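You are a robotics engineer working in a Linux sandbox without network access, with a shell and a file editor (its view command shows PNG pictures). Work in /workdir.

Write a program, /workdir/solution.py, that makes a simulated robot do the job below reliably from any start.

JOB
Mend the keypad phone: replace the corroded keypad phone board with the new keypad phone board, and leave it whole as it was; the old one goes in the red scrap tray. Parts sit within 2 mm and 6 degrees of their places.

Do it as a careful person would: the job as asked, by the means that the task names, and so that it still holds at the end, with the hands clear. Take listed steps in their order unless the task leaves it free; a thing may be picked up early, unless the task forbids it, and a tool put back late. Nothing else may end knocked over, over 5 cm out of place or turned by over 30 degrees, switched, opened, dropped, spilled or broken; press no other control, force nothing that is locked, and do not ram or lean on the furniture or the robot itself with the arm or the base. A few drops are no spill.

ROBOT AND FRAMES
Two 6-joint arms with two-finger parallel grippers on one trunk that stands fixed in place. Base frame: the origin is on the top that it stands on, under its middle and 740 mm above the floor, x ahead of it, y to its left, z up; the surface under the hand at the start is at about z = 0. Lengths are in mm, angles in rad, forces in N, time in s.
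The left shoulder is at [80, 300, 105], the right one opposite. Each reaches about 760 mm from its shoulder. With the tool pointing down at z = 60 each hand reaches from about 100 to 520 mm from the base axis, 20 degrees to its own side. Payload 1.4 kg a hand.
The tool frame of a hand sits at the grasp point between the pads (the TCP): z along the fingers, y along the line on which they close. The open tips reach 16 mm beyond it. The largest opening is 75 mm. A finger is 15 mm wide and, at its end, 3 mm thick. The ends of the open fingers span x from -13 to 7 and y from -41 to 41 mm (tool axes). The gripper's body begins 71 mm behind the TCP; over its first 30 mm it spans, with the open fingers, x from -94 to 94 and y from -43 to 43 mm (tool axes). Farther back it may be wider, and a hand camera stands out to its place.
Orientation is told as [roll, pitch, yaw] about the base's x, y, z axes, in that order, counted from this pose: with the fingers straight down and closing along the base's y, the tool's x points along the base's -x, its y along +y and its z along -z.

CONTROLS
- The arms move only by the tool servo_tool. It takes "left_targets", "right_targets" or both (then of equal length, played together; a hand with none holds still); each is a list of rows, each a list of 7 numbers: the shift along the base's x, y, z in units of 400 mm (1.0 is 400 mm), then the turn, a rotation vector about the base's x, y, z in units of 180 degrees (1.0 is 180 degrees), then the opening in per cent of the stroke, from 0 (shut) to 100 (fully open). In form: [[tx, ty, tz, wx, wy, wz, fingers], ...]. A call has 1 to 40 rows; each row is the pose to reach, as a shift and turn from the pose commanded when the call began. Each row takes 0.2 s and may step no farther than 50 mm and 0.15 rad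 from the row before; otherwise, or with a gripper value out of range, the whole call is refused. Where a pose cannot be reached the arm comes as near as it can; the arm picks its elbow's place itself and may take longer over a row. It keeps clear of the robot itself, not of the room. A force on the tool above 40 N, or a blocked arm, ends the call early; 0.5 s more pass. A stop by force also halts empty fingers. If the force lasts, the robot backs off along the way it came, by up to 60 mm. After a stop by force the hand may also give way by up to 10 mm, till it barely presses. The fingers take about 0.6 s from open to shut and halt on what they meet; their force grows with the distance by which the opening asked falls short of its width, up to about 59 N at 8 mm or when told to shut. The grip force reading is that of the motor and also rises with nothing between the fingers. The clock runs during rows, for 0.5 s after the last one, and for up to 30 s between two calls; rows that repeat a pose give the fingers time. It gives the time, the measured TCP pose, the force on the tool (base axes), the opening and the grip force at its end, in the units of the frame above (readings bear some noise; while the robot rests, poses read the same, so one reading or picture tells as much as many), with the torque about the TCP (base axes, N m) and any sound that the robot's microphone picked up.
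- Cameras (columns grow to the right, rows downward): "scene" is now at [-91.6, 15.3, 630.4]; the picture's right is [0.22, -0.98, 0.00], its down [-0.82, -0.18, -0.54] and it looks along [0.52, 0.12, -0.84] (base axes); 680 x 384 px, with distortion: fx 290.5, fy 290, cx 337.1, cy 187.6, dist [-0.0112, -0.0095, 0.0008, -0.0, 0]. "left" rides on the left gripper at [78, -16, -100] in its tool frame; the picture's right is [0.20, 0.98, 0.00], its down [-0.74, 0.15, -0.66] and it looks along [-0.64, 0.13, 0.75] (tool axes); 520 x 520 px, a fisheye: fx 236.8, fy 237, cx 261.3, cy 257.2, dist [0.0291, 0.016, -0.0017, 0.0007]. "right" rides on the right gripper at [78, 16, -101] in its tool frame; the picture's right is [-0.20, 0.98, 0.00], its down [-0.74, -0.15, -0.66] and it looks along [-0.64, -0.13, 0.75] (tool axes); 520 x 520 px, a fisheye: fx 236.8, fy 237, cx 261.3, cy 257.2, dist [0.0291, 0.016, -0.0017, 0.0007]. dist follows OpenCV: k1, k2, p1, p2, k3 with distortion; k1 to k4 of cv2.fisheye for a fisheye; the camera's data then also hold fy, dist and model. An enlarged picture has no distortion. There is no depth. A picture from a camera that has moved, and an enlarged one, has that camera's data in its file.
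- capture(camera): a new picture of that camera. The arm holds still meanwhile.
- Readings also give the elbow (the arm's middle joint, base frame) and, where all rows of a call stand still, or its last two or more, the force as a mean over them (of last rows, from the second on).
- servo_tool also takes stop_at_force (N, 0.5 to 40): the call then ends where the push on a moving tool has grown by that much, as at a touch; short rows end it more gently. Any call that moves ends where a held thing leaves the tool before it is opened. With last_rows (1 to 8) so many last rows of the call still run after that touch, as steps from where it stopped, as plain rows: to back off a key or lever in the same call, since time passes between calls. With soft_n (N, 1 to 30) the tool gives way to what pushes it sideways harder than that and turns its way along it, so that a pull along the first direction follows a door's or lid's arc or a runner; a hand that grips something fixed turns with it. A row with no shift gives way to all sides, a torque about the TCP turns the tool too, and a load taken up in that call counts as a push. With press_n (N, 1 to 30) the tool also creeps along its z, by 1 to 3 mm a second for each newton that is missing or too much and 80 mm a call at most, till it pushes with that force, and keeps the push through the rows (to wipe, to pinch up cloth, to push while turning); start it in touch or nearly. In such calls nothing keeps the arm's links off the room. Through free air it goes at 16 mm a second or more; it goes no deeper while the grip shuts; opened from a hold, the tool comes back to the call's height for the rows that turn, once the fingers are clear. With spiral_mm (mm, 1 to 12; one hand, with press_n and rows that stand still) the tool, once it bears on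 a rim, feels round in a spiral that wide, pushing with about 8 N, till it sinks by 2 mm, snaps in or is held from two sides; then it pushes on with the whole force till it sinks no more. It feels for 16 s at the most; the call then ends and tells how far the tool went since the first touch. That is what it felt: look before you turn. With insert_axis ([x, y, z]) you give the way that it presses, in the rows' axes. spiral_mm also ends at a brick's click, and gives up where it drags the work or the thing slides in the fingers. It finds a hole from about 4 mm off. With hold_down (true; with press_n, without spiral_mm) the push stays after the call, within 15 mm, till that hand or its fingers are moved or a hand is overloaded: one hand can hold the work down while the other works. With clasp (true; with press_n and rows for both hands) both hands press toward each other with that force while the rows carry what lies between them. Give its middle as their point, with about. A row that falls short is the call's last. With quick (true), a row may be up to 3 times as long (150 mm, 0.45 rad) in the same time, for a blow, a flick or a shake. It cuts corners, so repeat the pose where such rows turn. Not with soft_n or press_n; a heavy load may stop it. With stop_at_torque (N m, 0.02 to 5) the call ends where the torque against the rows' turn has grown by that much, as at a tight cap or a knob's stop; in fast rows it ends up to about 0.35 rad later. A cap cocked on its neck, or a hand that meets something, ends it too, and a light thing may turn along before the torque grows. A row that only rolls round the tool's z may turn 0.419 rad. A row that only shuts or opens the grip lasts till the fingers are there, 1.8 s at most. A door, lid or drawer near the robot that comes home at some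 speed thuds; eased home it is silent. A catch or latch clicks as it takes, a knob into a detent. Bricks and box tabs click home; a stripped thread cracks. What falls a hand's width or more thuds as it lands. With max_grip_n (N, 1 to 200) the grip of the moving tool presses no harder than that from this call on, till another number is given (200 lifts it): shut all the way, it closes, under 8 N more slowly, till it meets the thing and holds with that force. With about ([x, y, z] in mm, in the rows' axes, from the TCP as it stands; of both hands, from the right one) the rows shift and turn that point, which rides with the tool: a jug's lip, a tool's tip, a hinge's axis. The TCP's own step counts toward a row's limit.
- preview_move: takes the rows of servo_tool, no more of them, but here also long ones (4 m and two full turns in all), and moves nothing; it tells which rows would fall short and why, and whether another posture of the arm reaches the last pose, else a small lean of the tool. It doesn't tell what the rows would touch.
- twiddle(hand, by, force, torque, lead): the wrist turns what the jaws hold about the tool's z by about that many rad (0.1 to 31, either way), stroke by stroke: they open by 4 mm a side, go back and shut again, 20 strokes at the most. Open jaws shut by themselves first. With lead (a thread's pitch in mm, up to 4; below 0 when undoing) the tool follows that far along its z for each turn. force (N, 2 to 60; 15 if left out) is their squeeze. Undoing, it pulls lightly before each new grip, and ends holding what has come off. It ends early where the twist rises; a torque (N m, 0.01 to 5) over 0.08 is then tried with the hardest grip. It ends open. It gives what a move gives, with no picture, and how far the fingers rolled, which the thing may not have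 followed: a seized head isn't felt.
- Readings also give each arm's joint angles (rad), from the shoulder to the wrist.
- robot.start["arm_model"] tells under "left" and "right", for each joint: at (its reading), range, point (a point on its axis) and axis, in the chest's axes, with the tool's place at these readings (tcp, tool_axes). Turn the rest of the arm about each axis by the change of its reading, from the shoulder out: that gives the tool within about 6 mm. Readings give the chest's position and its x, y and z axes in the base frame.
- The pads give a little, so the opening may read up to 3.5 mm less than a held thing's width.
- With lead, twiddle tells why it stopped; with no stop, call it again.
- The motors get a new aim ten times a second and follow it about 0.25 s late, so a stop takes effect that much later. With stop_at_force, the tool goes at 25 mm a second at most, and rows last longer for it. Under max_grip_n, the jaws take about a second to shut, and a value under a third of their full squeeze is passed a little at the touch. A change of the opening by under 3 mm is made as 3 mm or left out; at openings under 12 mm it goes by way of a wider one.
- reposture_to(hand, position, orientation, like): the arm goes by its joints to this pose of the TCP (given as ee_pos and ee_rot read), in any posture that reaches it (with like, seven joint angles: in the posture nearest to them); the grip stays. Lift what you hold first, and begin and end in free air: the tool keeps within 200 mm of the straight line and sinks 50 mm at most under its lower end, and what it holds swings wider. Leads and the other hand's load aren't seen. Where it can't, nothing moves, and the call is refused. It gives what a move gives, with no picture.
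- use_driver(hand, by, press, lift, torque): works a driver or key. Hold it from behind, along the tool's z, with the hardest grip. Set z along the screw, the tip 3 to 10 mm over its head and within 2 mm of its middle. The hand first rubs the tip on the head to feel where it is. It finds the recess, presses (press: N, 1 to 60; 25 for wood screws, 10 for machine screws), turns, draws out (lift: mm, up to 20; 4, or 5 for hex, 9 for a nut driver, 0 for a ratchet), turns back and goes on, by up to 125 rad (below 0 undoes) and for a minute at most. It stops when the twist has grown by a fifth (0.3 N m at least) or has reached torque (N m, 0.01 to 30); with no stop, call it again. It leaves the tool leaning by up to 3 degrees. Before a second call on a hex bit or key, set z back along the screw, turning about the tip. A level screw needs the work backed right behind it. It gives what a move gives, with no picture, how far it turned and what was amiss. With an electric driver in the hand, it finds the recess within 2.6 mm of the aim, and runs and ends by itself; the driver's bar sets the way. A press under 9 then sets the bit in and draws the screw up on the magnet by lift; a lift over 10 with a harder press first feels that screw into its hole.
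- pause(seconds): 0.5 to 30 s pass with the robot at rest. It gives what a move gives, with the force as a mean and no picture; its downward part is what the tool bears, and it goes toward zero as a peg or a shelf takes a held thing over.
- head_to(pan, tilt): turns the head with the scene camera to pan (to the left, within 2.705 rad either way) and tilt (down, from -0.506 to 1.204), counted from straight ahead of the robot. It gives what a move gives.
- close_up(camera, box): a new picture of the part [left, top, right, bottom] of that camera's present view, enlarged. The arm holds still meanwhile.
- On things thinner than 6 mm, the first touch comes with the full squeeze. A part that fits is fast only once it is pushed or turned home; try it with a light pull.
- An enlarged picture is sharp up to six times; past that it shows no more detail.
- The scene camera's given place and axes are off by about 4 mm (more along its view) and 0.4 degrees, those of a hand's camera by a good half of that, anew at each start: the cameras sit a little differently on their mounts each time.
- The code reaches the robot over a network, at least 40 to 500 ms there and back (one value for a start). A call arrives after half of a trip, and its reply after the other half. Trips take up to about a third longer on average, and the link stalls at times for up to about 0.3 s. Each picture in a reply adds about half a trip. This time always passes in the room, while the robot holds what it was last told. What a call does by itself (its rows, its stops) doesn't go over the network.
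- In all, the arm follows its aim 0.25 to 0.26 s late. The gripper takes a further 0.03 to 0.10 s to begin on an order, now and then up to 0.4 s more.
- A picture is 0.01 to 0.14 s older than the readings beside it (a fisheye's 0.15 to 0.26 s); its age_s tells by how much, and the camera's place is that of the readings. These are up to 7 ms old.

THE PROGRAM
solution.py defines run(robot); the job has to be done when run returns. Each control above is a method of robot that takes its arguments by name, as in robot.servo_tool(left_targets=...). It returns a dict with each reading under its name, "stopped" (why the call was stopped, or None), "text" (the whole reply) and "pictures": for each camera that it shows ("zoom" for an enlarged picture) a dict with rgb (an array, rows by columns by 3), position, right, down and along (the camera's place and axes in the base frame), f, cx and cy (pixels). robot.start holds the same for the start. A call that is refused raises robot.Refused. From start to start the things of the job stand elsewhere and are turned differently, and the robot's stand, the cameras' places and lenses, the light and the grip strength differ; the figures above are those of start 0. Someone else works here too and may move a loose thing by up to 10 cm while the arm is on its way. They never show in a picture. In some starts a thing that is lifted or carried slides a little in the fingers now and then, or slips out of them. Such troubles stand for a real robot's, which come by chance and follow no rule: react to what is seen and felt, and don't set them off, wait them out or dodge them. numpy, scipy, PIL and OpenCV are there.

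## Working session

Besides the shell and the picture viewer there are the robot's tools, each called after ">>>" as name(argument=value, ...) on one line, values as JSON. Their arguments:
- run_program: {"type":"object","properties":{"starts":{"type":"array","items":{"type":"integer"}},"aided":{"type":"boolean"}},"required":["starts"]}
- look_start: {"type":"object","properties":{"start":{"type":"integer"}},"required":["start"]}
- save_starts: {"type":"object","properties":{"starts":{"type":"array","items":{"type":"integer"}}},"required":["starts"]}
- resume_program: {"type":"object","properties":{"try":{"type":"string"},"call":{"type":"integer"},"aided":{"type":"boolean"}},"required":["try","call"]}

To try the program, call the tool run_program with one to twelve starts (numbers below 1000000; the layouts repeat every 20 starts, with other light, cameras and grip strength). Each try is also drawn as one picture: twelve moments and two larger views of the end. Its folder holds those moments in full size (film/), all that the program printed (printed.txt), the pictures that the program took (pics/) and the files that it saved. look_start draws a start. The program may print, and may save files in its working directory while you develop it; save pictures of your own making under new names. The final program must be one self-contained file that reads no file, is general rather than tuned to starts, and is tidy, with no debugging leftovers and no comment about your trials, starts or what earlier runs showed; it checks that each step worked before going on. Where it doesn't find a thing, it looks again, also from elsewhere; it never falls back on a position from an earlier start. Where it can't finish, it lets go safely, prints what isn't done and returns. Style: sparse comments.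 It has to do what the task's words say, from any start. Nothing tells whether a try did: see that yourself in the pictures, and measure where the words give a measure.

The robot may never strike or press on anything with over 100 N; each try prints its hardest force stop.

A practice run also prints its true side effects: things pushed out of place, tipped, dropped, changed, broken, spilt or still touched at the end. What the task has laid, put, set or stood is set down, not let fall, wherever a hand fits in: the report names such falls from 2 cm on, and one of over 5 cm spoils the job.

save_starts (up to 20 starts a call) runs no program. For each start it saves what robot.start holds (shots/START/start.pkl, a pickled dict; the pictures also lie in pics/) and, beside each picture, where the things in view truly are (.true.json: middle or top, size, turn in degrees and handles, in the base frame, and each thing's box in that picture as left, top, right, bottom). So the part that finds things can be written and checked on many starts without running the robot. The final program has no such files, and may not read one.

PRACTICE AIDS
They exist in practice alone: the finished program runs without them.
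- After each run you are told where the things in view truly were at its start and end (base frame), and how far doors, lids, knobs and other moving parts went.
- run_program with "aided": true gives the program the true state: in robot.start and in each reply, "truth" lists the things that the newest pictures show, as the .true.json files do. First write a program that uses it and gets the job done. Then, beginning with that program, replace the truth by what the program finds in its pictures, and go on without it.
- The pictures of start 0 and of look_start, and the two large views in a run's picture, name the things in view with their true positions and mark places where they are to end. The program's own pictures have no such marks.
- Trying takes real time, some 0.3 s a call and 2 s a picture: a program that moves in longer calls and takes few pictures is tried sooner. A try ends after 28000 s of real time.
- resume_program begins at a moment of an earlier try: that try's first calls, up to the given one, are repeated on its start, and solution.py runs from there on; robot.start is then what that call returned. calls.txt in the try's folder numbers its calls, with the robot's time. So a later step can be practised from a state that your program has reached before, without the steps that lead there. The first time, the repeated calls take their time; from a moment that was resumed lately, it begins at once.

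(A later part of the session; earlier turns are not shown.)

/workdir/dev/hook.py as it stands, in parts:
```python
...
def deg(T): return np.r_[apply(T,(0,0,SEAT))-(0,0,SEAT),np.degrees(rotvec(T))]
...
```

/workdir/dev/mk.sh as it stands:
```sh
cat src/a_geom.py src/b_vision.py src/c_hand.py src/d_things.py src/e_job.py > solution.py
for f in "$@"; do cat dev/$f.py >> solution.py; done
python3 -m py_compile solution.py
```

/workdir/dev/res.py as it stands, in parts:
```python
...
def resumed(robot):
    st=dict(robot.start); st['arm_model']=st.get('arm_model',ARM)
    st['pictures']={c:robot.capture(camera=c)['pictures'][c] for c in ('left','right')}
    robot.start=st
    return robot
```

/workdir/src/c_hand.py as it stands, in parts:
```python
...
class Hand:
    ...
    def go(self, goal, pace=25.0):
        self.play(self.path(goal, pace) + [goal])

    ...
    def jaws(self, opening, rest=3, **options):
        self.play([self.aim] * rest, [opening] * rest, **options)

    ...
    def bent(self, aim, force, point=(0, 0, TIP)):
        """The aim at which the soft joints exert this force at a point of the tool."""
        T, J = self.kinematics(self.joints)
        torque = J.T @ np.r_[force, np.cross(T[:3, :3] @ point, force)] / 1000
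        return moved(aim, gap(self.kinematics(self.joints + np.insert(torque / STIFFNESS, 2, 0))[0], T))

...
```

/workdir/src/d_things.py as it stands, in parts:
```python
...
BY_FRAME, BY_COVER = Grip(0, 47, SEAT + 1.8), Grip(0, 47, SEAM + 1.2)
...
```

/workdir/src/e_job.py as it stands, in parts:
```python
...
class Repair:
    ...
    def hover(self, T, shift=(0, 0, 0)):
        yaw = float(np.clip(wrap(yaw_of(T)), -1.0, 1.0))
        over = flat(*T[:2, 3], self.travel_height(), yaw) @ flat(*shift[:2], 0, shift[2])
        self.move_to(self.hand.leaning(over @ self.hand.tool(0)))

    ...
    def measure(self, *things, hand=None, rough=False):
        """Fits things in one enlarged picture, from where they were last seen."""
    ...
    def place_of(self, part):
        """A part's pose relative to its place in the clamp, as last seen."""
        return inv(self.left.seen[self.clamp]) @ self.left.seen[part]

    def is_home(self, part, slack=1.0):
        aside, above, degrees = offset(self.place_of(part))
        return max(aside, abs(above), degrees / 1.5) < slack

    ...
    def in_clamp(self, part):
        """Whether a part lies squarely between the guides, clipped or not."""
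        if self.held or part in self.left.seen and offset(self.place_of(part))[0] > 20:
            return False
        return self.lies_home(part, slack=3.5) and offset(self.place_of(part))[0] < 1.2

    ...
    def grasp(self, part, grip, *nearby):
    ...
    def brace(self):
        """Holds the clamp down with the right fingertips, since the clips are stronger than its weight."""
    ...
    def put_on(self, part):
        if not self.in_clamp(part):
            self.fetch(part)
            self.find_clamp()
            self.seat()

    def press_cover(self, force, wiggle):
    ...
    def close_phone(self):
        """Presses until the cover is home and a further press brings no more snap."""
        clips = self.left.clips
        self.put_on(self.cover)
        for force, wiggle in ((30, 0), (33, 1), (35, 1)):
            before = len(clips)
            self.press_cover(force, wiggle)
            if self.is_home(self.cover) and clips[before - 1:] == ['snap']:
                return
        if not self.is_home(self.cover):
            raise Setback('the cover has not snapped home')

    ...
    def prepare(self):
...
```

```bash
cd /workdir && cat dev/x10.py; grep -l "resume\|arm_model" dev/x*.py; cat dev/res.py | head -40; cat dev/x9.py | head -60
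```

```text
# fault injection: the cover is loosened first, then the back is let go at a chosen place
class X(Repair):
    def drop(self,tag):
        if tag not in self.plan or not self.held: return
        x,y,a,roll,z=self.plan.pop(tag); L=self.left
        T_('DROP',tag); print('DROP',tag,end='; ')
        self.move_to(L.leaning(L.seen[self.clamp]@flat(x,y,z+SEAT,a)@twist([0,0,0,roll,0,0])@flat(0,0,-SEAT)@inv(self.in_hand)))
        L.jaws(self.grip.width+16,rest=4); L.go(lifted(L.aim,20)); L.jaws(0,rest=6)
        self.check_grip()
    def board_shows(self): self.drop('open'); return Repair.board_shows(self)
    def free_spot(self): self.drop('aside'); return Repair.free_spot(self)
    def carry_to_clamp(self): self.drop('close' if self.back is self.cover else self.held.name); return Repair.carry_to_clamp(self)
    def scrap_old_board(self): pass
    def fit_new_board(self): pass
    def prepare(self):
        Repair.prepare(self); L=self.left
        self.in_clamp(self.cover); self.brace(); self.hover(L.seen[self.clamp]); self.measure(self.clamp,self.cover)
        self.grasp(self.cover,BY_COVER,self.clamp); start=L.aim
        for f in range(10,26,2):
            L.go(L.bent(start,(0,0,f)))
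            if L.clips: break
        L.go(lifted(start,14)); self.measure(self.clamp,self.cover); print('loosened',L.clips,end='; ')
        self.line_up(4,1.0); L.go(lifted(L.aim,-3),pace=1); self.release(); self.unbrace(); print(L.clips)
PLANS={10:dict(open=(0,26,0,0,27)),11:dict(aside=(10,85,.2,.35,35),cover=(5,-20,.1,0,20)),12:dict(close=(12,-14,.15,.15,27)),13:dict(close=(4,1,.02,0,20),frame=(-10,70,-.2,0,27))}
CENTRES={0: [302.0, 92.0, 18.0], 1: [315.0, 36.0, 18.0], 2: [387.0, 91.0, 18.0], 3: [409.0, 55.0, 18.0], 4: [331.0, 88.0, 18.0], 5: [365.0, 175.0, 18.0], 6: [393.0, 69.0, 18.0], 7: [367.0, 154.0, 18.0], 8: [323.0, 82.0, 18.0], 9: [336.0, 150.0, 18.0], 10: [352.0, 86.0, 18.0], 11: [346.0, 30.0, 18.0], 12: [402.0, 68.0, 18.0], 13: [320.0, 111.0, 18.0], 14: [395.0, 73.0, 18.0], 15: [363.0, 74.0, 18.0], 16: [322.0, 44.0, 18.0], 17: [300.0, 185.0, 18.0], 18: [313.0, 98.0, 18.0], 19: [330.0, 59.0, 18.0]}
def _run(robot):
    c=[x for x in robot.start['truth'] if x['name']=='phone clamp'][0]['centre']
    r=X(robot); r.plan=PLANS[min(PLANS,key=lambda k:norm(np.subtract(CENTRES[k],c)))]; r.run(); print(r.left.clips, r.back.name)
dev/x6.py


# resume support: rebuild what robot.start holds at a true start
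ARM={'left': {'at': [0.00716, 0.44942, 0.0, 1.34111, 1.37898, 1.56713, 0.00838], 'range': [[-2.58309, 3.01942], [-1.53589, 2.05949], [0.0, 0.0], [0.03491, 3.05433], [-1.53589, 1.53589], [0.03491, 3.10669], [-2.05949, 2.05949]], 'point': [[60.0, 300.0, -40.9], [80.0, 299.8, 0.0], [80.0, 299.8, 0.0], [194.7, 299.0, 237.8], [446.9, 297.2, 243.0], [484.3, 297.0, 167.9], [443.8, 297.1, 133.8]], 'axis': [[0.0, 0.0, -1.0], [0.0071, 1.0, 0.0], [0.0, 0.0, 0.0], [0.0071, 1.0, 0.0], [0.0071, 1.0, 0.0], [0.9996, -0.0071, -0.0278], [0.0279, 0.0035, 0.9996]], 'slides': [False, False, False, False, False, False, False], 'tcp': [396.2, 296.6, 4.0], 'tool_axes': [[-0.9996, -0.0013, 0.0279], [-0.0014, 1.0, -0.0035], [-0.0279, -0.0035, -0.9996]]}, 'right': {'at': [0.00716, 0.46443, 0.0, 1.28875, 1.42419, 1.56626, 0.00646], 'range': [[-2.58309, 3.01942], [-1.53589, 2.05949], [0.0, 0.0], [0.03491, 3.05433], [-1.53589, 1.53589], [0.03491, 3.10669], [-2.05949, 2.05949]], 'point': [[60.0, -300.0, -40.9], [80.0, -299.8, 0.0], [80.0, -299.8, 0.0], [198.2, -299.0, 236.1], [450.1, -297.2, 250.7], [486.9, -297.0, 175.3], [446.2, -297.1, 141.4]], 'axis': [[0.0, 0.0, 1.0], [-0.0071, 1.0, 0.0], [0.0, 0.0, 0.0], [-0.0071, 1.0, 0.0], [-0.0071, 1.0, 0.0], [-0.9993, -0.0071, 0.0357], [-0.0358, 0.0043, -0.9994]], 'slides': [False, False, False, False, False, False, False], 'tcp': [397.5, -296.6, 12.1], 'tool_axes': [[-0.9994, -0.0006, 0.0358], [-0.0005, 1.0, 0.0044], [-0.0358, 0.0043, -0.9994]]}}
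def resumed(robot):
    st=dict(robot.start); st['arm_model']=st.get('arm_model',ARM)
    st['pictures']={c:robot.capture(camera=c)['pictures'][c] for c in ('left','right')}
    robot.start=st
    return robot

class X(Repair):
    def run(self):
        L=self.left; self.prepare(); self.find_clamp(); self.back_in_clamp()
        self.hover(L.seen[self.clamp]); self.measure(self.clamp,self.back)
        self.grasp(self.back,Grip(0,47,30.8),self.clamp)
        self.pulls=cycle([(0,(0,0,16))]); self.pull(); self.stack=29.6
        self.lay_aside(self.back)
        for sh in ((0,0,0),(25,30,.3),(25,-30,-.3),(-25,0,0),(0,35,-.3)):
            self.hover(L.seen[self.clamp],sh); self.robot.capture(camera='left'); self.measure(self.clamp)
        self.park(L); self.overview()
def _run(robot): X(robot).run()
```

```bash
cd /workdir && cat > dev/x11.py <<'EOF'

# probe: is the cover clipped? pull it with a rising force and listen
class X(Repair):
    def run(self):
        L=self.left; L.jaws(75,rest=6); self.right.jaws(75,rest=6); self.prepare(); print('in clamp',self.in_clamp(self.cover), deg(self.place_of(self.cover)))
        self.brace(); self.hover(L.seen[self.clamp]); self.measure(self.clamp,self.cover)
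        self.grasp(self.cover,BY_COVER,self.clamp); start=L.aim; z=L.read[2,3]
        for f in range(2,26,2):
            L.go(L.bent(start,(0,0,f))); print(f,round(L.read[2,3]-z,1),L.force[2],L.clips)
            if L.clips or L.read[2,3]>z+8: break
def _run(robot): X(resumed(robot)).run()
EOF
sh dev/mk.sh hook res x11
```

```text
(no output)
```

>>> resume_program(try="047_start512", call=172, aided=true)

```text
start 512: the program ran to its end; ended at 479 s after 41 calls; force stops 0; side effects: keypad base is still touched; keypad back is still touched; picture: runs/050_start512/film.png
truly, at the start (base frame, mm): phone clamp middle [402.0, 68.0, 18.0], turned -128.0 degrees; new keypad phone board middle [328.0, 307.0, 15.0], turned -91.0 degrees; blue front shell middle [402.0, 68.0, 22.0], turned -128.0 degrees; black middle frame middle [402.0, 68.0, 26.0], turned -128.0 degrees; blue battery cover middle [402.0, 68.0, 31.0], turned -128.0 degrees; red scrap tray inside top [323.0, -133.0, 8.0], turned -91.0 degrees; water damage lesson board middle [346.0, 137.0, 7.0], turned -91.0 degrees; red scrap tray middle [323.0, -133.0, 14.0], turned -91.0 degrees; leaflet middle [635.0, 144.0, 133.0], turned -91.0 degrees
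truly, at the end (base frame, mm): phone clamp middle [402.0, 68.0, 17.0], turned -128.0 degrees; keypad phone battery middle [388.0, 79.0, 29.0], turned -128.0 degrees; blue front shell middle [402.0, 68.0, 22.0], turned -128.0 degrees; black middle frame middle [402.0, 68.0, 26.0], turned -128.0 degrees; blue battery cover middle [408.0, 65.0, 68.0], turned -128.0 degrees; corroded keypad phone board middle [320.0, -133.0, 10.0], turned -91.0 degrees; red scrap tray inside top [323.0, -133.0, 8.0], turned -91.0 degrees; water damage lesson board middle [346.0, 137.0, 7.0], turned -91.0 degrees; red scrap tray middle [323.0, -133.0, 14.0], turned -91.0 degrees; leaflet middle [635.0, 144.0, 133.0], turned -91.0 degrees
in clamp True [-0.6   0.01  0.57 -0.31 -0.66 -0.07]
2 0.1 -2.4 []
4 0.4 -3.9 []
6 0.6 -6.8 []
8 0.9 -9.6 []
10 1.1 -10.8 []
12 1.4 -12.4 []
14 35.4 -1.3 ['pop']
```

```bash
cd /workdir && python3 - <<'EOF'
p='src/e_job.py'
s=open(p).read()
old='''        """Presses until the cover is home and a further press brings no more snap."""
        clips = self.left.clips
        self.put_on(self.cover)
        for force, wiggle in ((30, 0), (33, 1), (35, 1)):
            before = len(clips)
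            self.press_cover(force, wiggle)
            if self.is_home(self.cover) and clips[before - 1:] == ['snap']:
                return
'''
new='''        """Presses until the cover is home, each pop has had its snap, and no more snap comes."""
        clips = self.left.clips
        self.put_on(self.cover)
        for force, wiggle in ((30, 0), (33, 1), (35, 1)):
            before = len(clips)
            self.press_cover(force, wiggle)
            if self.is_home(self.cover) and len(clips) == before and clips.count('snap') >= clips.count('pop'):
                return
'''
assert old in s
open(p,'w').write(s.replace(old,new))
EOF
sh dev/mk.sh hook
```

```text
(no output)
```

>>> run_program(starts=[513,514,515,516,517,518,519])

```text
start 513: the program ran to its end; ended at 482 s after 239 calls; force stops 0; side effects: none; picture: runs/051_start513/film.png
truly, at the start (base frame, mm): phone clamp middle [320.0, 111.0, 18.0], turned -109.0 degrees; new keypad phone board middle [345.0, 320.0, 15.0], turned -90.0 degrees; blue front shell middle [320.0, 111.0, 22.0], turned -109.0 degrees; black middle frame middle [320.0, 111.0, 26.0], turned -109.0 degrees; blue battery cover middle [320.0, 111.0, 31.0], turned -109.0 degrees; red scrap tray inside top [345.0, -120.0, 8.0], turned -90.0 degrees; water damage lesson board middle [365.0, 150.0, 7.0], turned -90.0 degrees; red scrap tray middle [345.0, -120.0, 14.0], turned -90.0 degrees; leaflet middle [635.0, 150.0, 133.0], turned -90.0 degrees
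truly, at the end (base frame, mm): phone clamp middle [320.0, 111.0, 18.0], turned -109.0 degrees; new keypad phone board middle [320.0, 111.0, 24.0], turned -109.0 degrees; blue front shell middle [320.0, 111.0, 22.0], turned -109.0 degrees; black middle frame middle [320.0, 111.0, 26.0], turned -109.0 degrees; blue battery cover middle [320.0, 111.0, 31.0], turned -109.0 degrees; corroded keypad phone board middle [345.0, -120.0, 10.0], turned -90.0 degrees; red scrap tray inside top [345.0, -120.0, 8.0], turned -90.0 degrees; water damage lesson board middle [365.0, 150.0, 7.0], turned -90.0 degrees; red scrap tray middle [345.0, -120.0, 14.0], turned -90.0 degrees; leaflet middle [635.0, 150.0, 133.0], turned -90.0 degrees
9F STOP 81 stopped in row 4 (left hand): the held thing left the tool; the commanded pose is now the 
the left arm was cut short (stopped in row 4 (left hand): the held thing left the tool; the commanded pose is now the measured one); trying again
the scrap tray is not where it was; trying again
The phone is mended.

start 514: the program ran to its end; ended at 374 s after 183 calls; force stops 0; side effects: none; picture: runs/051_start514/film.png
truly, at the start (base frame, mm): phone clamp middle [395.0, 73.0, 18.0], turned -100.0 degrees; new keypad phone board middle [331.0, 315.0, 15.0], turned -89.0 degrees; blue front shell middle [395.0, 73.0, 22.0], turned -100.0 degrees; black middle frame middle [395.0, 73.0, 26.0], turned -100.0 degrees; blue battery cover middle [395.0, 73.0, 31.0], turned -100.0 degrees; red scrap tray inside top [335.0, -125.0, 8.0], turned -89.0 degrees; water damage lesson board middle [352.0, 145.0, 7.0], turned -89.0 degrees; red scrap tray middle [335.0, -125.0, 14.0], turned -89.0 degrees; leaflet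 middle [635.0, 150.0, 133.0], turned -90.0 degrees
truly, at the end (base frame, mm): phone clamp middle [395.0, 74.0, 18.0], turned -100.0 degrees; new keypad phone board middle [395.0, 74.0, 24.0], turned -100.0 degrees; blue front shell middle [395.0, 74.0, 22.0], turned -100.0 degrees; black middle frame middle [395.0, 74.0, 26.0], turned -100.0 degrees; blue battery cover middle [395.0, 74.0, 31.0], turned -100.0 degrees; corroded keypad phone board middle [334.0, -124.0, 10.0], turned -89.0 degrees; red scrap tray inside top [335.0, -125.0, 8.0], turned -89.0 degrees; water damage lesson board middle [352.0, 145.0, 7.0], turned -89.0 degrees; red scrap tray middle [335.0, -125.0, 14.0], turned -89.0 degrees; leaflet middle [635.0, 150.0, 133.0], turned -90.0 degrees
10F The phone is mended.

start 515: the program ran to its end; ended at 359 s after 174 calls; force stops 0; side effects: none; picture: runs/051_start515/film.png
truly, at the start (base frame, mm): phone clamp middle [363.0, 74.0, 18.0], turned -37.0 degrees; new keypad phone board middle [334.0, 214.0, 15.0], turned -91.0 degrees; blue front shell middle [363.0, 74.0, 22.0], turned -37.0 degrees; black middle frame middle [363.0, 74.0, 26.0], turned -37.0 degrees; blue battery cover middle [363.0, 74.0, 31.0], turned -37.0 degrees; red scrap tray inside top [326.0, -226.0, 8.0], turned -91.0 degrees; red scrap tray middle [326.0, -226.0, 14.0], turned -91.0 degrees; water damage lesson board middle [351.0, 44.0, 7.0], turned -91.0 degrees; leaflet middle [635.0, 50.0, 133.0], turned -90.0 degrees
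truly, at the end (base frame, mm): phone clamp middle [362.0, 74.0, 18.0], turned -37.0 degrees; new keypad phone board middle [362.0, 74.0, 24.0], turned -37.0 degrees; blue front shell middle [362.0, 74.0, 22.0], turned -37.0 degrees; black middle frame middle [362.0, 74.0, 26.0], turned -37.0 degrees; blue battery cover middle [362.0, 74.0, 32.0], turned -37.0 degrees; corroded keypad phone board middle [327.0, -230.0, 10.0], turned -91.0 degrees; red scrap tray inside top [326.0, -224.0, 8.0], turned -91.0 degrees; red scrap tray middle [326.0, -224.0, 14.0], turned -91.0 degrees; water damage lesson board middle [351.0, 44.0, 7.0], turned -91.0 degrees
10F The phone is mended.

start 516: the program ran to its end; ended at 429 s after 182 calls; force stops 0; side effects: none; picture: runs/051_start516/film.png
truly, at the start (base frame, mm): phone clamp middle [322.0, 44.0, 18.0], turned -129.0 degrees; new keypad phone board middle [281.0, 295.0, 15.0], turned -89.0 degrees; blue front shell middle [322.0, 44.0, 22.0], turned -129.0 degrees; black middle frame middle [322.0, 44.0, 26.0], turned -129.0 degrees; blue battery cover middle [322.0, 44.0, 31.0], turned -129.0 degrees; red scrap tray inside top [286.0, -145.0, 8.0], turned -89.0 degrees; red scrap tray middle [286.0, -145.0, 14.0], turned -89.0 degrees; water damage lesson board middle [303.0, 126.0, 7.0], turned -89.0 degrees; leaflet middle [593.0, 117.0, 133.0], turned -90.0 degrees
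truly, at the end (base frame, mm): phone clamp middle [323.0, 44.0, 18.0], turned -129.0 degrees; new keypad phone board middle [322.0, 44.0, 24.0], turned -129.0 degrees; blue front shell middle [323.0, 44.0, 22.0], turned -129.0 degrees; black middle frame middle [323.0, 44.0, 26.0], turned -129.0 degrees; blue battery cover middle [323.0, 44.0, 31.0], turned -129.0 degrees; corroded keypad phone board middle [284.0, -144.0, 10.0], turned -89.0 degrees; red scrap tray inside top [287.0, -144.0, 8.0], turned -89.0 degrees; red scrap tray middle [287.0, -144.0, 14.0], turned -89.0 degrees; water damage lesson board middle [303.0, 126.0, 7.0], turned -89.0 degrees; leaflet middle [593.0, 117.0, 133.0], turned -90.0 degrees
10F The phone is mended.

start 517: the program ran to its end; ended at 379 s after 168 calls; force stops 0; side effects: none; picture: runs/051_start517/film.png
truly, at the start (base frame, mm): phone clamp middle [300.0, 185.0, 18.0], turned -95.0 degrees; new keypad phone board middle [288.0, 310.0, 15.0], turned -90.0 degrees; blue front shell middle [300.0, 185.0, 22.0], turned -95.0 degrees; black middle frame middle [300.0, 185.0, 26.0], turned -95.0 degrees; blue battery cover middle [300.0, 185.0, 31.0], turned -95.0 degrees; red scrap tray inside top [289.0, -130.0, 8.0], turned -90.0 degrees; water damage lesson board middle [309.0, 140.0, 7.0], turned -90.0 degrees; red scrap tray middle [289.0, -130.0, 14.0], turned -90.0 degrees; leaflet middle [585.0, 150.0, 133.0], turned -90.0 degrees
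truly, at the end (base frame, mm): phone clamp middle [300.0, 185.0, 18.0], turned -95.0 degrees; new keypad phone board middle [301.0, 185.0, 24.0], turned -95.0 degrees; blue front shell middle [300.0, 185.0, 22.0], turned -95.0 degrees; black middle frame middle [300.0, 185.0, 26.0], turned -95.0 degrees; blue battery cover middle [300.0, 185.0, 31.0], turned -95.0 degrees; corroded keypad phone board middle [289.0, -129.0, 10.0], turned -90.0 degrees; red scrap tray inside top [289.0, -130.0, 8.0], turned -90.0 degrees; water damage lesson board middle [309.0, 140.0, 7.0], turned -90.0 degrees; red scrap tray middle [289.0, -130.0, 14.0], turned -90.0 degrees; leaflet middle [585.0, 150.0, 133.0], turned -90.0 degrees
4F The phone is mended.

start 518: the program ran to its end; ended at 354 s after 179 calls; force stops 0; side effects: none; picture: runs/051_start518/film.png
truly, at the start (base frame, mm): phone clamp middle [313.0, 98.0, 18.0], turned -127.0 degrees; new keypad phone board middle [273.0, 286.0, 15.0], turned -90.0 degrees; blue front shell middle [313.0, 98.0, 22.0], turned -127.0 degrees; black middle frame middle [313.0, 98.0, 26.0], turned -127.0 degrees; blue battery cover middle [313.0, 98.0, 31.0], turned -127.0 degrees; red scrap tray inside top [275.0, -154.0, 8.0], turned -90.0 degrees; red scrap tray middle [275.0, -154.0, 14.0], turned -90.0 degrees; water damage lesson board middle [294.0, 116.0, 7.0], turned -90.0 degrees; leaflet middle [587.0, 85.0, 133.0], turned -92.0 degrees
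truly, at the end (base frame, mm): phone clamp middle [313.0, 99.0, 18.0], turned -127.0 degrees; new keypad phone board middle [312.0, 99.0, 24.0], turned -127.0 degrees; blue front shell middle [313.0, 99.0, 22.0], turned -127.0 degrees; black middle frame middle [313.0, 99.0, 26.0], turned -127.0 degrees; blue battery cover middle [313.0, 99.0, 32.0], turned -127.0 degrees; corroded keypad phone board middle [274.0, -155.0, 10.0], turned -89.0 degrees; red scrap tray inside top [275.0, -154.0, 8.0], turned -90.0 degrees; red scrap tray middle [275.0, -154.0, 14.0], turned -90.0 degrees; water damage lesson board middle [294.0, 116.0, 7.0], turned -90.0 degrees; leaflet middle [587.0, 85.0, 133.0], turned -92.0 degrees
8F The phone is mended.

start 519: the program ran to its end; ended at 343 s after 167 calls; force stops 0; side effects: none; picture: runs/051_start519/film.png
truly, at the start (base frame, mm): phone clamp middle [330.0, 59.0, 18.0], turned -124.0 degrees; new keypad phone board middle [345.0, 320.0, 15.0], turned -90.0 degrees; blue front shell middle [330.0, 59.0, 22.0], turned -124.0 degrees; black middle frame middle [330.0, 59.0, 26.0], turned -124.0 degrees; blue battery cover middle [330.0, 59.0, 31.0], turned -124.0 degrees; red scrap tray inside top [345.0, -120.0, 8.0], turned -90.0 degrees; water damage lesson board middle [365.0, 150.0, 7.0], turned -90.0 degrees; red scrap tray middle [345.0, -120.0, 14.0], turned -90.0 degrees; leaflet middle [639.0, 102.0, 133.0], turned -91.0 degrees
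truly, at the end (base frame, mm): phone clamp middle [330.0, 60.0, 18.0], turned -124.0 degrees; new keypad phone board middle [330.0, 60.0, 24.0], turned -124.0 degrees; blue front shell middle [330.0, 60.0, 22.0], turned -124.0 degrees; black middle frame middle [330.0, 60.0, 26.0], turned -124.0 degrees; blue battery cover middle [330.0, 60.0, 31.0], turned -124.0 degrees; corroded keypad phone board middle [343.0, -120.0, 10.0], turned -90.0 degrees; red scrap tray inside top [345.0, -120.0, 8.0], turned -90.0 degrees; water damage lesson board middle [365.0, 150.0, 7.0], turned -90.0 degrees; red scrap tray middle [345.0, -120.0, 14.0], turned -90.0 degrees; leaflet middle [639.0, 102.0, 133.0], turned -91.0 degrees
9F The phone is mended.
```

```bash
cd /workdir; for f in runs/051*/trace.txt; do echo $f $(grep HEARD $f | sed -E 's/^\[([0-9]+) .*HEARD/\1/' | cut -c1-60 | tr '\n' '|'); grep -E "m l \['phone', 'cover'\]" $f | tail -1 | sed -E 's/.*rel/   rel/' | cut -c1-70; done; grep -n -B3 -A22 "STOPPED" runs/051_start513/trace.txt | cut -c1-190; grep -n -B14 -A6 "tray is not where" runs/051_start513/trace.txt | cut -c1-190 | tail -30
```

```text
runs/051_start513/trace.txt 43 pop|225 snap|
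   rel [-0.21 -0.09  0.13 -0.16 -0.39 -0.06]  f [-0.4  0.6  0.7] op 60
runs/051_start514/trace.txt 42 pop, pop|60 snap|168 snap|
   rel [-0.61 -0.09  0.2  -0.66 -0.64 -0.03]  f [ 1.9 -1.6 -0.5] op 59
runs/051_start515/trace.txt 39 pop|44 pop|62 snap|160 snap|
   rel [ 0.17  0.    0.06 -0.09 -0.23 -0.23]  f [-0.7  0.1  0. ] op 59
runs/051_start516/trace.txt 53 pop|168 snap|
   rel [-0.7  -0.16  0.49 -0.73 -0.53 -0.17]  f [ 1.5 -1.   0.6] op 60
runs/051_start517/trace.txt 43 pop|44 pop|63 snap|154 snap|
   rel [-0.29  0.11  0.23 -0.11 -0.53  0.06]  f [-0.3 -0.1 -1.2] op 59
runs/051_start518/trace.txt 53 pop, pop|71 snap|165 snap|
   rel [-0.48 -0.15  0.66 -0.71 -0.5  -0.11]  f [ 0.4 -1.  -0.3] op 59
runs/051_start519/trace.txt 43 pop, pop|44 snap|153 snap|
   rel [-0.39 -0.12  0.33 -0.37 -0.36  0.02]  f [-0.2  1.1 -0.3] op 60
77-[78 148s]   travel l [343. -45.  66.] miss [-0.6 -1.4 -0.8] [0.3 0.5 0.3] calls 1
78-[79 148s]   glance left scrap tray True [ 340.61 -119.37    6.78] 0 [0.54, 0.56, 0.67, 0.84, 0.89, 0.83, 0.75, 0.68, 0.61]
79-[80 148s]   m l ['scrap'] 0.99/157 tip [-2.39 75.34 48.37] [-1.4 -1.1  1.7]   f [-1.   2.2 -0.5] op 42.5
80:[81 151s] STOPPED stopped in row 4 (left hand): the held thing left the tool; the commanded pose is now the measured one
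81-[81 151s] ! scrap_old_board the left arm was cut short (stopped in row 4 (left hand): the held thing left the tool; the commanded pose is now the measured one)
82-[81 151s] > recover
83-[83 155s] > unbrace
84-[83 155s] > scrap_old_board
85-[83 155s] > find corroded board
86-[85 157s]   travel l [ 342. -121.   90.] miss [-1.1 -0.5 -5.6] [ 0.9 -0.   0.3] calls 2
87-[86 157s]   glance left corroded board True [344.79 -93.17 -11.09] 0 [0.58, 0.64, 0.69, 0.7, 0.7, 0.72, 0.7, 0.66, 0.62]
88-[87 157s]   m l ['corro'] 0.86/232 0.91/249 0.75/190 tip [ 2.67 -2.02 82.41] [-38.2  -7.    1.1]   f [-1.5  1.6 -0.5] op 30.0
89-[88 157s] ! measure scrap tray corroded board the scrap tray is not where it was
90-[88 157s] ! scrap_old_board the scrap tray is not where it was
91-[88 157s] > recover
92-[90 165s] > unbrace
93-[90 165s] > scrap_old_board
94-[90 165s] > find corroded board
95-[91 166s]   travel l [342. -87.  86.] miss [ 0.6  2.  -1.8] [ 0.5 -0.1  0.1] calls 1
96-[92 166s]   glance left corroded board True [343.58 -93.01   0.86] 0 [0.7, 0.7, 0.69, 0.69, 0.67, 0.64, 0.59, 0.54, 0.51]
97-[93 166s]   m l ['corro'] 0.64/108 0.64/109 0.92/271 0.68/202 tip [ 0.4  26.83 64.71] [-32.8  -3.6   1.3]   f [ 0.7 -0.8 -0.9] op 30.0
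98-[94 166s]   m l ['scrap', 'corro'] 0.65/115 0.65/115 0.92/271 tip [-4.38 32.26 66.91] [-7.1 -3.6  0.4]  rel [-4.91 26.49 -5.31 25.81  0.06 -0.14]  f [ 0.7 -0.8 -0.9] op 30.0
99-[94 166s]   lean left 20
100-[94 166s]   lean right 0
101-[94 166s] > pass_to_right
102-[95 177s]   travel l [340. 398. 112.] miss [-0.4  2.  -2.2] [0.8 0.5 0.1] calls 1
75-[77 144s]   m l ['corro'] 0.91/234 tip [ 0.11 -0.18 20.89] [-0.   0.   0.1]   inhand [-0.11  0.18 -0.29  0.01 -0.04 -0.06] f [ 0.2  0.1 -0.8] op 42.5
76-[77 144s] > find scrap tray
77-[78 148s]   travel l [343. -45.  66.] miss [-0.6 -1.4 -0.8] [0.3 0.5 0.3] calls 1
78-[79 148s]   glance left scrap tray True [ 340.61 -119.37    6.78] 0 [0.54, 0.56, 0.67, 0.84, 0.89, 0.83, 0.75, 0.68, 0.61]
79-[80 148s]   m l ['scrap'] 0.99/157 tip [-2.39 75.34 48.37] [-1.4 -1.1  1.7]   f [-1.   2.2 -0.5] op 42.5
80-[81 151s] STOPPED stopped in row 4 (left hand): the held thing left the tool; the commanded pose is now the measured one
81-[81 151s] ! scrap_old_board the left arm was cut short (stopped in row 4 (left hand): the held thing left the tool; the commanded pose is now the measured one)
82-[81 151s] > recover
83-[83 155s] > unbrace
84-[83 155s] > scrap_old_board
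85-[83 155s] > find corroded board
86-[85 157s]   travel l [ 342. -121.   90.] miss [-1.1 -0.5 -5.6] [ 0.9 -0.   0.3] calls 2
87-[86 157s]   glance left corroded board True [344.79 -93.17 -11.09] 0 [0.58, 0.64, 0.69, 0.7, 0.7, 0.72, 0.7, 0.66, 0.62]
88-[87 157s]   m l ['corro'] 0.86/232 0.91/249 0.75/190 tip [ 2.67 -2.02 82.41] [-38.2  -7.    1.1]   f [-1.5  1.6 -0.5] op 30.0
89:[88 157s] ! measure scrap tray corroded board the scrap tray is not where it was
90:[88 157s] ! scrap_old_board the scrap tray is not where it was
91-[88 157s] > recover
92-[90 165s] > unbrace
93-[90 165s] > scrap_old_board
94-[90 165s] > find corroded board
95-[91 166s]   travel l [342. -87.  86.] miss [ 0.6  2.  -1.8] [ 0.5 -0.1  0.1] calls 1
96-[92 166s]   glance left corroded board True [343.58 -93.01   0.86] 0 [0.7, 0.7, 0.69, 0.69, 0.67, 0.64, 0.59, 0.54, 0.51]
```

>>> run_program(starts=[7021,18342,29763,40184,51505,62926,74347,85768,97189,108610,120031,131452])

```text
start 7021: the program ran to its end; ended at 312 s after 160 calls; force stops 0; side effects: none; picture: runs/052_start7021/film.png
truly, at the start (base frame, mm): phone clamp middle [315.0, 36.0, 18.0], turned -67.0 degrees; new keypad phone board middle [345.0, 270.0, 15.0], turned -90.0 degrees; blue front shell middle [315.0, 36.0, 22.0], turned -67.0 degrees; black middle frame middle [315.0, 36.0, 26.0], turned -67.0 degrees; blue battery cover middle [315.0, 36.0, 31.0], turned -67.0 degrees; red scrap tray inside top [345.0, -170.0, 8.0], turned -90.0 degrees; red scrap tray middle [345.0, -170.0, 14.0], turned -90.0 degrees; water damage lesson board middle [365.0, 100.0, 7.0], turned -90.0 degrees; leaflet middle [636.0, 91.0, 133.0], turned -90.0 degrees
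truly, at the end (base frame, mm): phone clamp middle [315.0, 36.0, 18.0], turned -67.0 degrees; new keypad phone board middle [316.0, 36.0, 24.0], turned -67.0 degrees; blue front shell middle [315.0, 36.0, 22.0], turned -67.0 degrees; black middle frame middle [315.0, 36.0, 26.0], turned -67.0 degrees; blue battery cover middle [315.0, 36.0, 31.0], turned -67.0 degrees; corroded keypad phone board middle [345.0, -171.0, 10.0], turned -89.0 degrees; red scrap tray inside top [345.0, -170.0, 8.0], turned -90.0 degrees; red scrap tray middle [345.0, -170.0, 14.0], turned -90.0 degrees; water damage lesson board middle [365.0, 100.0, 7.0], turned -90.0 degrees; leaflet middle [636.0, 91.0, 133.0], turned -90.0 degrees
10F The phone is mended.

start 18342: the program ran to its end; ended at 346 s after 167 calls; force stops 0; side effects: none; picture: runs/052_start18342/film.png
truly, at the start (base frame, mm): phone clamp middle [387.0, 91.0, 18.0], turned -115.0 degrees; new keypad phone board middle [328.0, 335.0, 15.0], turned -89.0 degrees; blue front shell middle [387.0, 91.0, 22.0], turned -115.0 degrees; black middle frame middle [387.0, 91.0, 26.0], turned -115.0 degrees; blue battery cover middle [387.0, 91.0, 31.0], turned -115.0 degrees; red scrap tray inside top [337.0, -105.0, 8.0], turned -89.0 degrees; water damage lesson board middle [351.0, 166.0, 7.0], turned -89.0 degrees; red scrap tray middle [337.0, -105.0, 14.0], turned -89.0 degrees; leaflet middle [635.0, 150.0, 133.0], turned -90.0 degrees
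truly, at the end (base frame, mm): phone clamp middle [388.0, 91.0, 18.0], turned -115.0 degrees; new keypad phone board middle [388.0, 91.0, 24.0], turned -114.0 degrees; blue front shell middle [388.0, 91.0, 22.0], turned -115.0 degrees; black middle frame middle [388.0, 91.0, 26.0], turned -115.0 degrees; blue battery cover middle [388.0, 91.0, 31.0], turned -115.0 degrees; corroded keypad phone board middle [336.0, -104.0, 10.0], turned -89.0 degrees; red scrap tray inside top [337.0, -105.0, 8.0], turned -89.0 degrees; water damage lesson board middle [351.0, 166.0, 7.0], turned -89.0 degrees; red scrap tray middle [337.0, -105.0, 14.0], turned -89.0 degrees; leaflet middle [635.0, 150.0, 133.0], turned -90.0 degrees
4F The phone is mended.

start 29763: the program ran to its end; ended at 471 s after 210 calls; force stops 0; side effects: none; picture: runs/052_start29763/film.png
truly, at the start (base frame, mm): phone clamp middle [409.0, 55.0, 18.0], turned -70.0 degrees; new keypad phone board middle [318.0, 261.0, 15.0], turned -88.0 degrees; blue front shell middle [409.0, 55.0, 22.0], turned -70.0 degrees; black middle frame middle [409.0, 55.0, 26.0], turned -70.0 degrees; blue battery cover middle [409.0, 55.0, 31.0], turned -70.0 degrees; red scrap tray inside top [336.0, -179.0, 8.0], turned -88.0 degrees; red scrap tray middle [336.0, -179.0, 14.0], turned -88.0 degrees; water damage lesson board middle [345.0, 92.0, 7.0], turned -88.0 degrees; leaflet middle [635.0, 100.0, 133.0], turned -90.0 degrees
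truly, at the end (base frame, mm): phone clamp middle [408.0, 55.0, 18.0], turned -70.0 degrees; new keypad phone board middle [409.0, 55.0, 24.0], turned -70.0 degrees; blue front shell middle [408.0, 55.0, 22.0], turned -70.0 degrees; black middle frame middle [408.0, 55.0, 26.0], turned -70.0 degrees; blue battery cover middle [408.0, 55.0, 31.0], turned -70.0 degrees; corroded keypad phone board middle [336.0, -179.0, 10.0], turned -88.0 degrees; red scrap tray inside top [336.0, -179.0, 8.0], turned -88.0 degrees; red scrap tray middle [336.0, -179.0, 14.0], turned -88.0 degrees; water damage lesson board middle [345.0, 92.0, 7.0], turned -88.0 degrees; leaflet middle [635.0, 100.0, 133.0], turned -90.0 degrees
7F STOP 81 stopped in row 12 (left hand): the held thing left the tool; the commanded pose is now the
the left arm was cut short (stopped in row 12 (left hand): the held thing left the tool; the commanded pose is now the measured one); trying again
The phone is mended.

start 40184: the program ran to its end; ended at 410 s after 196 calls; force stops 0; side effects: none; picture: runs/052_start40184/film.png
truly, at the start (base frame, mm): phone clamp middle [331.0, 88.0, 18.0], turned -55.0 degrees; new keypad phone board middle [340.0, 300.0, 15.0], turned -90.0 degrees; blue front shell middle [331.0, 88.0, 22.0], turned -55.0 degrees; black middle frame middle [331.0, 88.0, 26.0], turned -55.0 degrees; blue battery cover middle [331.0, 88.0, 31.0], turned -55.0 degrees; red scrap tray inside top [343.0, -140.0, 8.0], turned -90.0 degrees; water damage lesson board middle [361.0, 130.0, 7.0], turned -90.0 degrees; red scrap tray middle [343.0, -140.0, 14.0], turned -90.0 degrees; leaflet middle [642.0, 174.0, 133.0], turned -90.0 degrees
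truly, at the end (base frame, mm): phone clamp middle [331.0, 88.0, 18.0], turned -55.0 degrees; new keypad phone board middle [331.0, 88.0, 24.0], turned -55.0 degrees; blue front shell middle [331.0, 88.0, 22.0], turned -55.0 degrees; black middle frame middle [331.0, 88.0, 26.0], turned -55.0 degrees; blue battery cover middle [331.0, 88.0, 31.0], turned -55.0 degrees; corroded keypad phone board middle [343.0, -143.0, 10.0], turned -90.0 degrees; red scrap tray inside top [343.0, -140.0, 8.0], turned -90.0 degrees; water damage lesson board middle [361.0, 130.0, 7.0], turned -90.0 degrees; red scrap tray middle [343.0, -140.0, 14.0], turned -90.0 degrees; leaflet middle [642.0, 174.0, 133.0], turned -90.0 degrees
5F The phone is mended.

start 51505: the program ran to its end; ended at 417 s after 190 calls; force stops 0; side effects: none; picture: runs/052_start51505/film.png
truly, at the start (base frame, mm): phone clamp middle [365.0, 175.0, 18.0], turned -79.0 degrees; new keypad phone board middle [281.0, 371.0, 15.0], turned -90.0 degrees; blue front shell middle [365.0, 175.0, 22.0], turned -79.0 degrees; black middle frame middle [365.0, 175.0, 26.0], turned -79.0 degrees; blue battery cover middle [365.0, 175.0, 31.0], turned -79.0 degrees; red scrap tray inside top [279.0, -69.0, 8.0], turned -90.0 degrees; water damage lesson board middle [300.0, 201.0, 7.0], turned -90.0 degrees; leaflet middle [583.0, 259.0, 133.0], turned -89.0 degrees; red scrap tray middle [279.0, -69.0, 14.0], turned -90.0 degrees
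truly, at the end (base frame, mm): phone clamp middle [365.0, 175.0, 18.0], turned -79.0 degrees; new keypad phone board middle [365.0, 175.0, 24.0], turned -79.0 degrees; blue front shell middle [365.0, 175.0, 22.0], turned -79.0 degrees; black middle frame middle [365.0, 175.0, 26.0], turned -78.0 degrees; blue battery cover middle [365.0, 175.0, 31.0], turned -78.0 degrees; corroded keypad phone board middle [278.0, -69.0, 10.0], turned -91.0 degrees; red scrap tray inside top [279.0, -68.0, 8.0], turned -90.0 degrees; water damage lesson board middle [300.0, 201.0, 7.0], turned -90.0 degrees; leaflet middle [583.0, 259.0, 133.0], turned -89.0 degrees; red scrap tray middle [279.0, -68.0, 14.0], turned -90.0 degrees
9F The phone is mended.

start 62926: the program ran to its end; ended at 458 s after 219 calls; force stops 0; side effects: none; picture: runs/052_start62926/film.png
truly, at the start (base frame, mm): phone clamp middle [393.0, 69.0, 18.0], turned -109.0 degrees; new keypad phone board middle [339.0, 322.0, 15.0], turned -91.0 degrees; blue front shell middle [393.0, 69.0, 22.0], turned -109.0 degrees; black middle frame middle [393.0, 69.0, 26.0], turned -109.0 degrees; blue battery cover middle [393.0, 69.0, 31.0], turned -109.0 degrees; red scrap tray inside top [330.0, -118.0, 8.0], turned -91.0 degrees; water damage lesson board middle [355.0, 152.0, 7.0], turned -91.0 degrees; red scrap tray middle [330.0, -118.0, 14.0], turned -91.0 degrees; leaflet middle [638.0, 77.0, 133.0], turned -91.0 degrees
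truly, at the end (base frame, mm): phone clamp middle [393.0, 70.0, 18.0], turned -109.0 degrees; new keypad phone board middle [394.0, 70.0, 24.0], turned -109.0 degrees; blue front shell middle [393.0, 70.0, 22.0], turned -109.0 degrees; black middle frame middle [393.0, 70.0, 26.0], turned -109.0 degrees; blue battery cover middle [393.0, 70.0, 31.0], turned -109.0 degrees; corroded keypad phone board middle [329.0, -119.0, 10.0], turned -91.0 degrees; red scrap tray inside top [330.0, -118.0, 8.0], turned -91.0 degrees; water damage lesson board middle [355.0, 152.0, 7.0], turned -91.0 degrees; red scrap tray middle [330.0, -118.0, 14.0], turned -91.0 degrees; leaflet middle [638.0, 77.0, 133.0], turned -91.0 degrees
10F STOP 109 stopped in row 11 (left hand): the held thing left the tool; the commanded pose is now the
the left arm was cut short (stopped in row 11 (left hand): the held thing left the tool; the commanded pose is now the measured one); trying again
STOP 175 stopped in row 7 (left hand): the held thing left the tool; the commanded pose is now the 
the left arm was cut short (stopped in row 7 (left hand): the held thing left the tool; the commanded pose is now the measured one); trying again
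The phone is mended.

start 74347: the program ran to its end; ended at 382 s after 165 calls; force stops 0; side effects: none; picture: runs/052_start74347/film.png
truly, at the start (base frame, mm): phone clamp middle [367.0, 154.0, 18.0], turned -132.0 degrees; new keypad phone board middle [329.0, 299.0, 15.0], turned -89.0 degrees; blue front shell middle [367.0, 154.0, 22.0], turned -132.0 degrees; black middle frame middle [367.0, 154.0, 26.0], turned -132.0 degrees; blue battery cover middle [367.0, 154.0, 31.0], turned -132.0 degrees; red scrap tray inside top [337.0, -141.0, 8.0], turned -89.0 degrees; red scrap tray middle [337.0, -141.0, 14.0], turned -89.0 degrees; water damage lesson board middle [352.0, 130.0, 7.0], turned -89.0 degrees; leaflet middle [635.0, 150.0, 133.0], turned -90.0 degrees
truly, at the end (base frame, mm): phone clamp middle [367.0, 155.0, 18.0], turned -132.0 degrees; new keypad phone board middle [367.0, 155.0, 24.0], turned -132.0 degrees; blue front shell middle [367.0, 155.0, 22.0], turned -132.0 degrees; black middle frame middle [367.0, 155.0, 26.0], turned -132.0 degrees; blue battery cover middle [367.0, 155.0, 31.0], turned -132.0 degrees; corroded keypad phone board middle [336.0, -141.0, 10.0], turned -89.0 degrees; red scrap tray inside top [337.0, -141.0, 8.0], turned -89.0 degrees; water damage lesson board middle [352.0, 130.0, 7.0], turned -89.0 degrees; red scrap tray middle [337.0, -141.0, 14.0], turned -89.0 degrees; leaflet middle [635.0, 150.0, 133.0], turned -90.0 degrees
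10F The phone is mended.

start 85768: the program ran to its end; ended at 357 s after 175 calls; force stops 0; side effects: none; picture: runs/052_start85768/film.png
truly, at the start (base frame, mm): phone clamp middle [323.0, 82.0, 18.0], turned -108.0 degrees; new keypad phone board middle [339.0, 322.0, 15.0], turned -91.0 degrees; blue front shell middle [323.0, 82.0, 22.0], turned -108.0 degrees; black middle frame middle [323.0, 82.0, 26.0], turned -108.0 degrees; blue battery cover middle [323.0, 82.0, 31.0], turned -108.0 degrees; red scrap tray inside top [335.0, -118.0, 8.0], turned -91.0 degrees; water damage lesson board middle [357.0, 151.0, 7.0], turned -91.0 degrees; red scrap tray middle [335.0, -118.0, 14.0], turned -91.0 degrees; leaflet middle [635.0, 150.0, 133.0], turned -90.0 degrees
truly, at the end (base frame, mm): phone clamp middle [323.0, 82.0, 18.0], turned -108.0 degrees; new keypad phone board middle [322.0, 82.0, 24.0], turned -108.0 degrees; blue front shell middle [323.0, 83.0, 22.0], turned -108.0 degrees; black middle frame middle [323.0, 83.0, 26.0], turned -108.0 degrees; blue battery cover middle [323.0, 83.0, 31.0], turned -108.0 degrees; corroded keypad phone board middle [334.0, -118.0, 10.0], turned -90.0 degrees; red scrap tray inside top [335.0, -118.0, 8.0], turned -91.0 degrees; water damage lesson board middle [357.0, 152.0, 7.0], turned -91.0 degrees; red scrap tray middle [335.0, -118.0, 14.0], turned -91.0 degrees; leaflet middle [635.0, 150.0, 133.0], turned -90.0 degrees
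12F The phone is mended.

start 97189: the program ran to its end; ended at 345 s after 175 calls; force stops 0; side effects: none; picture: runs/052_start97189/film.png
truly, at the start (base frame, mm): phone clamp middle [336.0, 150.0, 18.0], turned -70.0 degrees; new keypad phone board middle [322.0, 271.0, 15.0], turned -88.0 degrees; blue front shell middle [336.0, 150.0, 22.0], turned -70.0 degrees; black middle frame middle [336.0, 150.0, 26.0], turned -70.0 degrees; blue battery cover middle [336.0, 150.0, 31.0], turned -70.0 degrees; red scrap tray inside top [334.0, -169.0, 8.0], turned -88.0 degrees; red scrap tray middle [334.0, -169.0, 14.0], turned -88.0 degrees; water damage lesson board middle [347.0, 101.0, 7.0], turned -88.0 degrees; leaflet middle [642.0, 136.0, 133.0], turned -91.0 degrees
truly, at the end (base frame, mm): phone clamp middle [336.0, 150.0, 18.0], turned -70.0 degrees; new keypad phone board middle [336.0, 151.0, 24.0], turned -70.0 degrees; blue front shell middle [336.0, 150.0, 22.0], turned -70.0 degrees; black middle frame middle [336.0, 150.0, 26.0], turned -70.0 degrees; blue battery cover middle [336.0, 150.0, 31.0], turned -70.0 degrees; corroded keypad phone board middle [334.0, -170.0, 10.0], turned -88.0 degrees; red scrap tray inside top [334.0, -169.0, 8.0], turned -88.0 degrees; red scrap tray middle [334.0, -169.0, 14.0], turned -88.0 degrees; water damage lesson board middle [346.0, 101.0, 7.0], turned -88.0 degrees; leaflet middle [642.0, 136.0, 133.0], turned -91.0 degrees
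6F The phone is mended.

start 108610: the program ran to its end; ended at 612 s after 277 calls; force stops 0; side effects: none; picture: runs/052_start108610/film.png
truly, at the start (base frame, mm): phone clamp middle [352.0, 86.0, 18.0], turned -79.0 degrees; new keypad phone board middle [325.0, 341.0, 15.0], turned -89.0 degrees; blue front shell middle [352.0, 86.0, 22.0], turned -79.0 degrees; black middle frame middle [352.0, 86.0, 26.0], turned -79.0 degrees; blue battery cover middle [352.0, 86.0, 31.0], turned -79.0 degrees; red scrap tray inside top [333.0, -98.0, 8.0], turned -89.0 degrees; water damage lesson board middle [348.0, 172.0, 7.0], turned -89.0 degrees; red scrap tray middle [333.0, -98.0, 14.0], turned -89.0 degrees; leaflet middle [635.0, 200.0, 133.0], turned -90.0 degrees
truly, at the end (base frame, mm): phone clamp middle [352.0, 87.0, 18.0], turned -79.0 degrees; new keypad phone board middle [352.0, 86.0, 24.0], turned -80.0 degrees; blue front shell middle [352.0, 87.0, 22.0], turned -79.0 degrees; black middle frame middle [352.0, 87.0, 26.0], turned -79.0 degrees; blue battery cover middle [352.0, 87.0, 31.0], turned -79.0 degrees; corroded keypad phone board middle [332.0, -100.0, 10.0], turned -89.0 degrees; red scrap tray inside top [333.0, -98.0, 8.0], turned -89.0 degrees; water damage lesson board middle [348.0, 172.0, 7.0], turned -89.0 degrees; red scrap tray middle [333.0, -98.0, 14.0], turned -89.0 degrees; leaflet middle [635.0, 200.0, 133.0], turned -90.0 degrees
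STOP 41 stopped in row 2 (left hand): the held thing left the tool; the commanded pose is now the 
the left arm was cut short (stopped in row 2 (left hand): the held thing left the tool; the commanded pose is now the measured one); trying again
F STOP 163 stopped in row 8 (left hand): the held thing left the tool; the commanded pose is now the 
the left arm was cut short (stopped in row 8 (left hand): the held thing left the tool; the commanded pose is now the measured one); trying again
The phone is mended.

start 120031: the program ran to its end; ended at 428 s after 198 calls; force stops 0; side effects: none; picture: runs/052_start120031/film.png
truly, at the start (base frame, mm): phone clamp middle [346.0, 30.0, 18.0], turned -83.0 degrees; new keypad phone board middle [338.0, 276.0, 15.0], turned -90.0 degrees; blue front shell middle [346.0, 30.0, 22.0], turned -83.0 degrees; black middle frame middle [346.0, 30.0, 26.0], turned -83.0 degrees; blue battery cover middle [346.0, 30.0, 31.0], turned -83.0 degrees; red scrap tray inside top [334.0, -164.0, 8.0], turned -90.0 degrees; red scrap tray middle [334.0, -164.0, 14.0], turned -90.0 degrees; water damage lesson board middle [356.0, 105.0, 7.0], turned -90.0 degrees; leaflet middle [639.0, 98.0, 133.0], turned -91.0 degrees
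truly, at the end (base frame, mm): phone clamp middle [346.0, 29.0, 18.0], turned -83.0 degrees; new keypad phone board middle [346.0, 30.0, 24.0], turned -83.0 degrees; blue front shell middle [346.0, 29.0, 22.0], turned -83.0 degrees; black middle frame middle [346.0, 29.0, 26.0], turned -83.0 degrees; blue battery cover middle [346.0, 29.0, 31.0], turned -83.0 degrees; corroded keypad phone board middle [332.0, -164.0, 10.0], turned -90.0 degrees; red scrap tray inside top [334.0, -164.0, 8.0], turned -90.0 degrees; red scrap tray middle [334.0, -164.0, 14.0], turned -90.0 degrees; water damage lesson board middle [356.0, 105.0, 7.0], turned -90.0 degrees; leaflet middle [639.0, 98.0, 133.0], turned -91.0 degrees
6F The phone is mended.

start 131452: the program ran to its end; ended at 315 s after 163 calls; force stops 0; side effects: none; picture: runs/052_start131452/film.png
truly, at the start (base frame, mm): phone clamp middle [402.0, 68.0, 18.0], turned -128.0 degrees; new keypad phone board middle [328.0, 307.0, 15.0], turned -91.0 degrees; blue front shell middle [402.0, 68.0, 22.0], turned -128.0 degrees; black middle frame middle [402.0, 68.0, 26.0], turned -128.0 degrees; blue battery cover middle [402.0, 68.0, 31.0], turned -128.0 degrees; red scrap tray inside top [323.0, -133.0, 8.0], turned -91.0 degrees; water damage lesson board middle [346.0, 137.0, 7.0], turned -91.0 degrees; red scrap tray middle [323.0, -133.0, 14.0], turned -91.0 degrees; leaflet middle [635.0, 144.0, 133.0], turned -91.0 degrees
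truly, at the end (base frame, mm): phone clamp middle [402.0, 68.0, 18.0], turned -128.0 degrees; new keypad phone board middle [402.0, 68.0, 24.0], turned -128.0 degrees; blue front shell middle [402.0, 68.0, 22.0], turned -128.0 degrees; black middle frame middle [402.0, 68.0, 26.0], turned -128.0 degrees; blue battery cover middle [402.0, 68.0, 31.0], turned -128.0 degrees; corroded keypad phone board middle [322.0, -132.0, 10.0], turned -91.0 degrees; red scrap tray inside top [323.0, -133.0, 8.0], turned -91.0 degrees; water damage lesson board middle [346.0, 137.0, 7.0], turned -91.0 degrees; red scrap tray middle [323.0, -133.0, 14.0], turned -91.0 degrees; leaflet middle [635.0, 144.0, 133.0], turned -91.0 degrees
1F The phone is mended.
```

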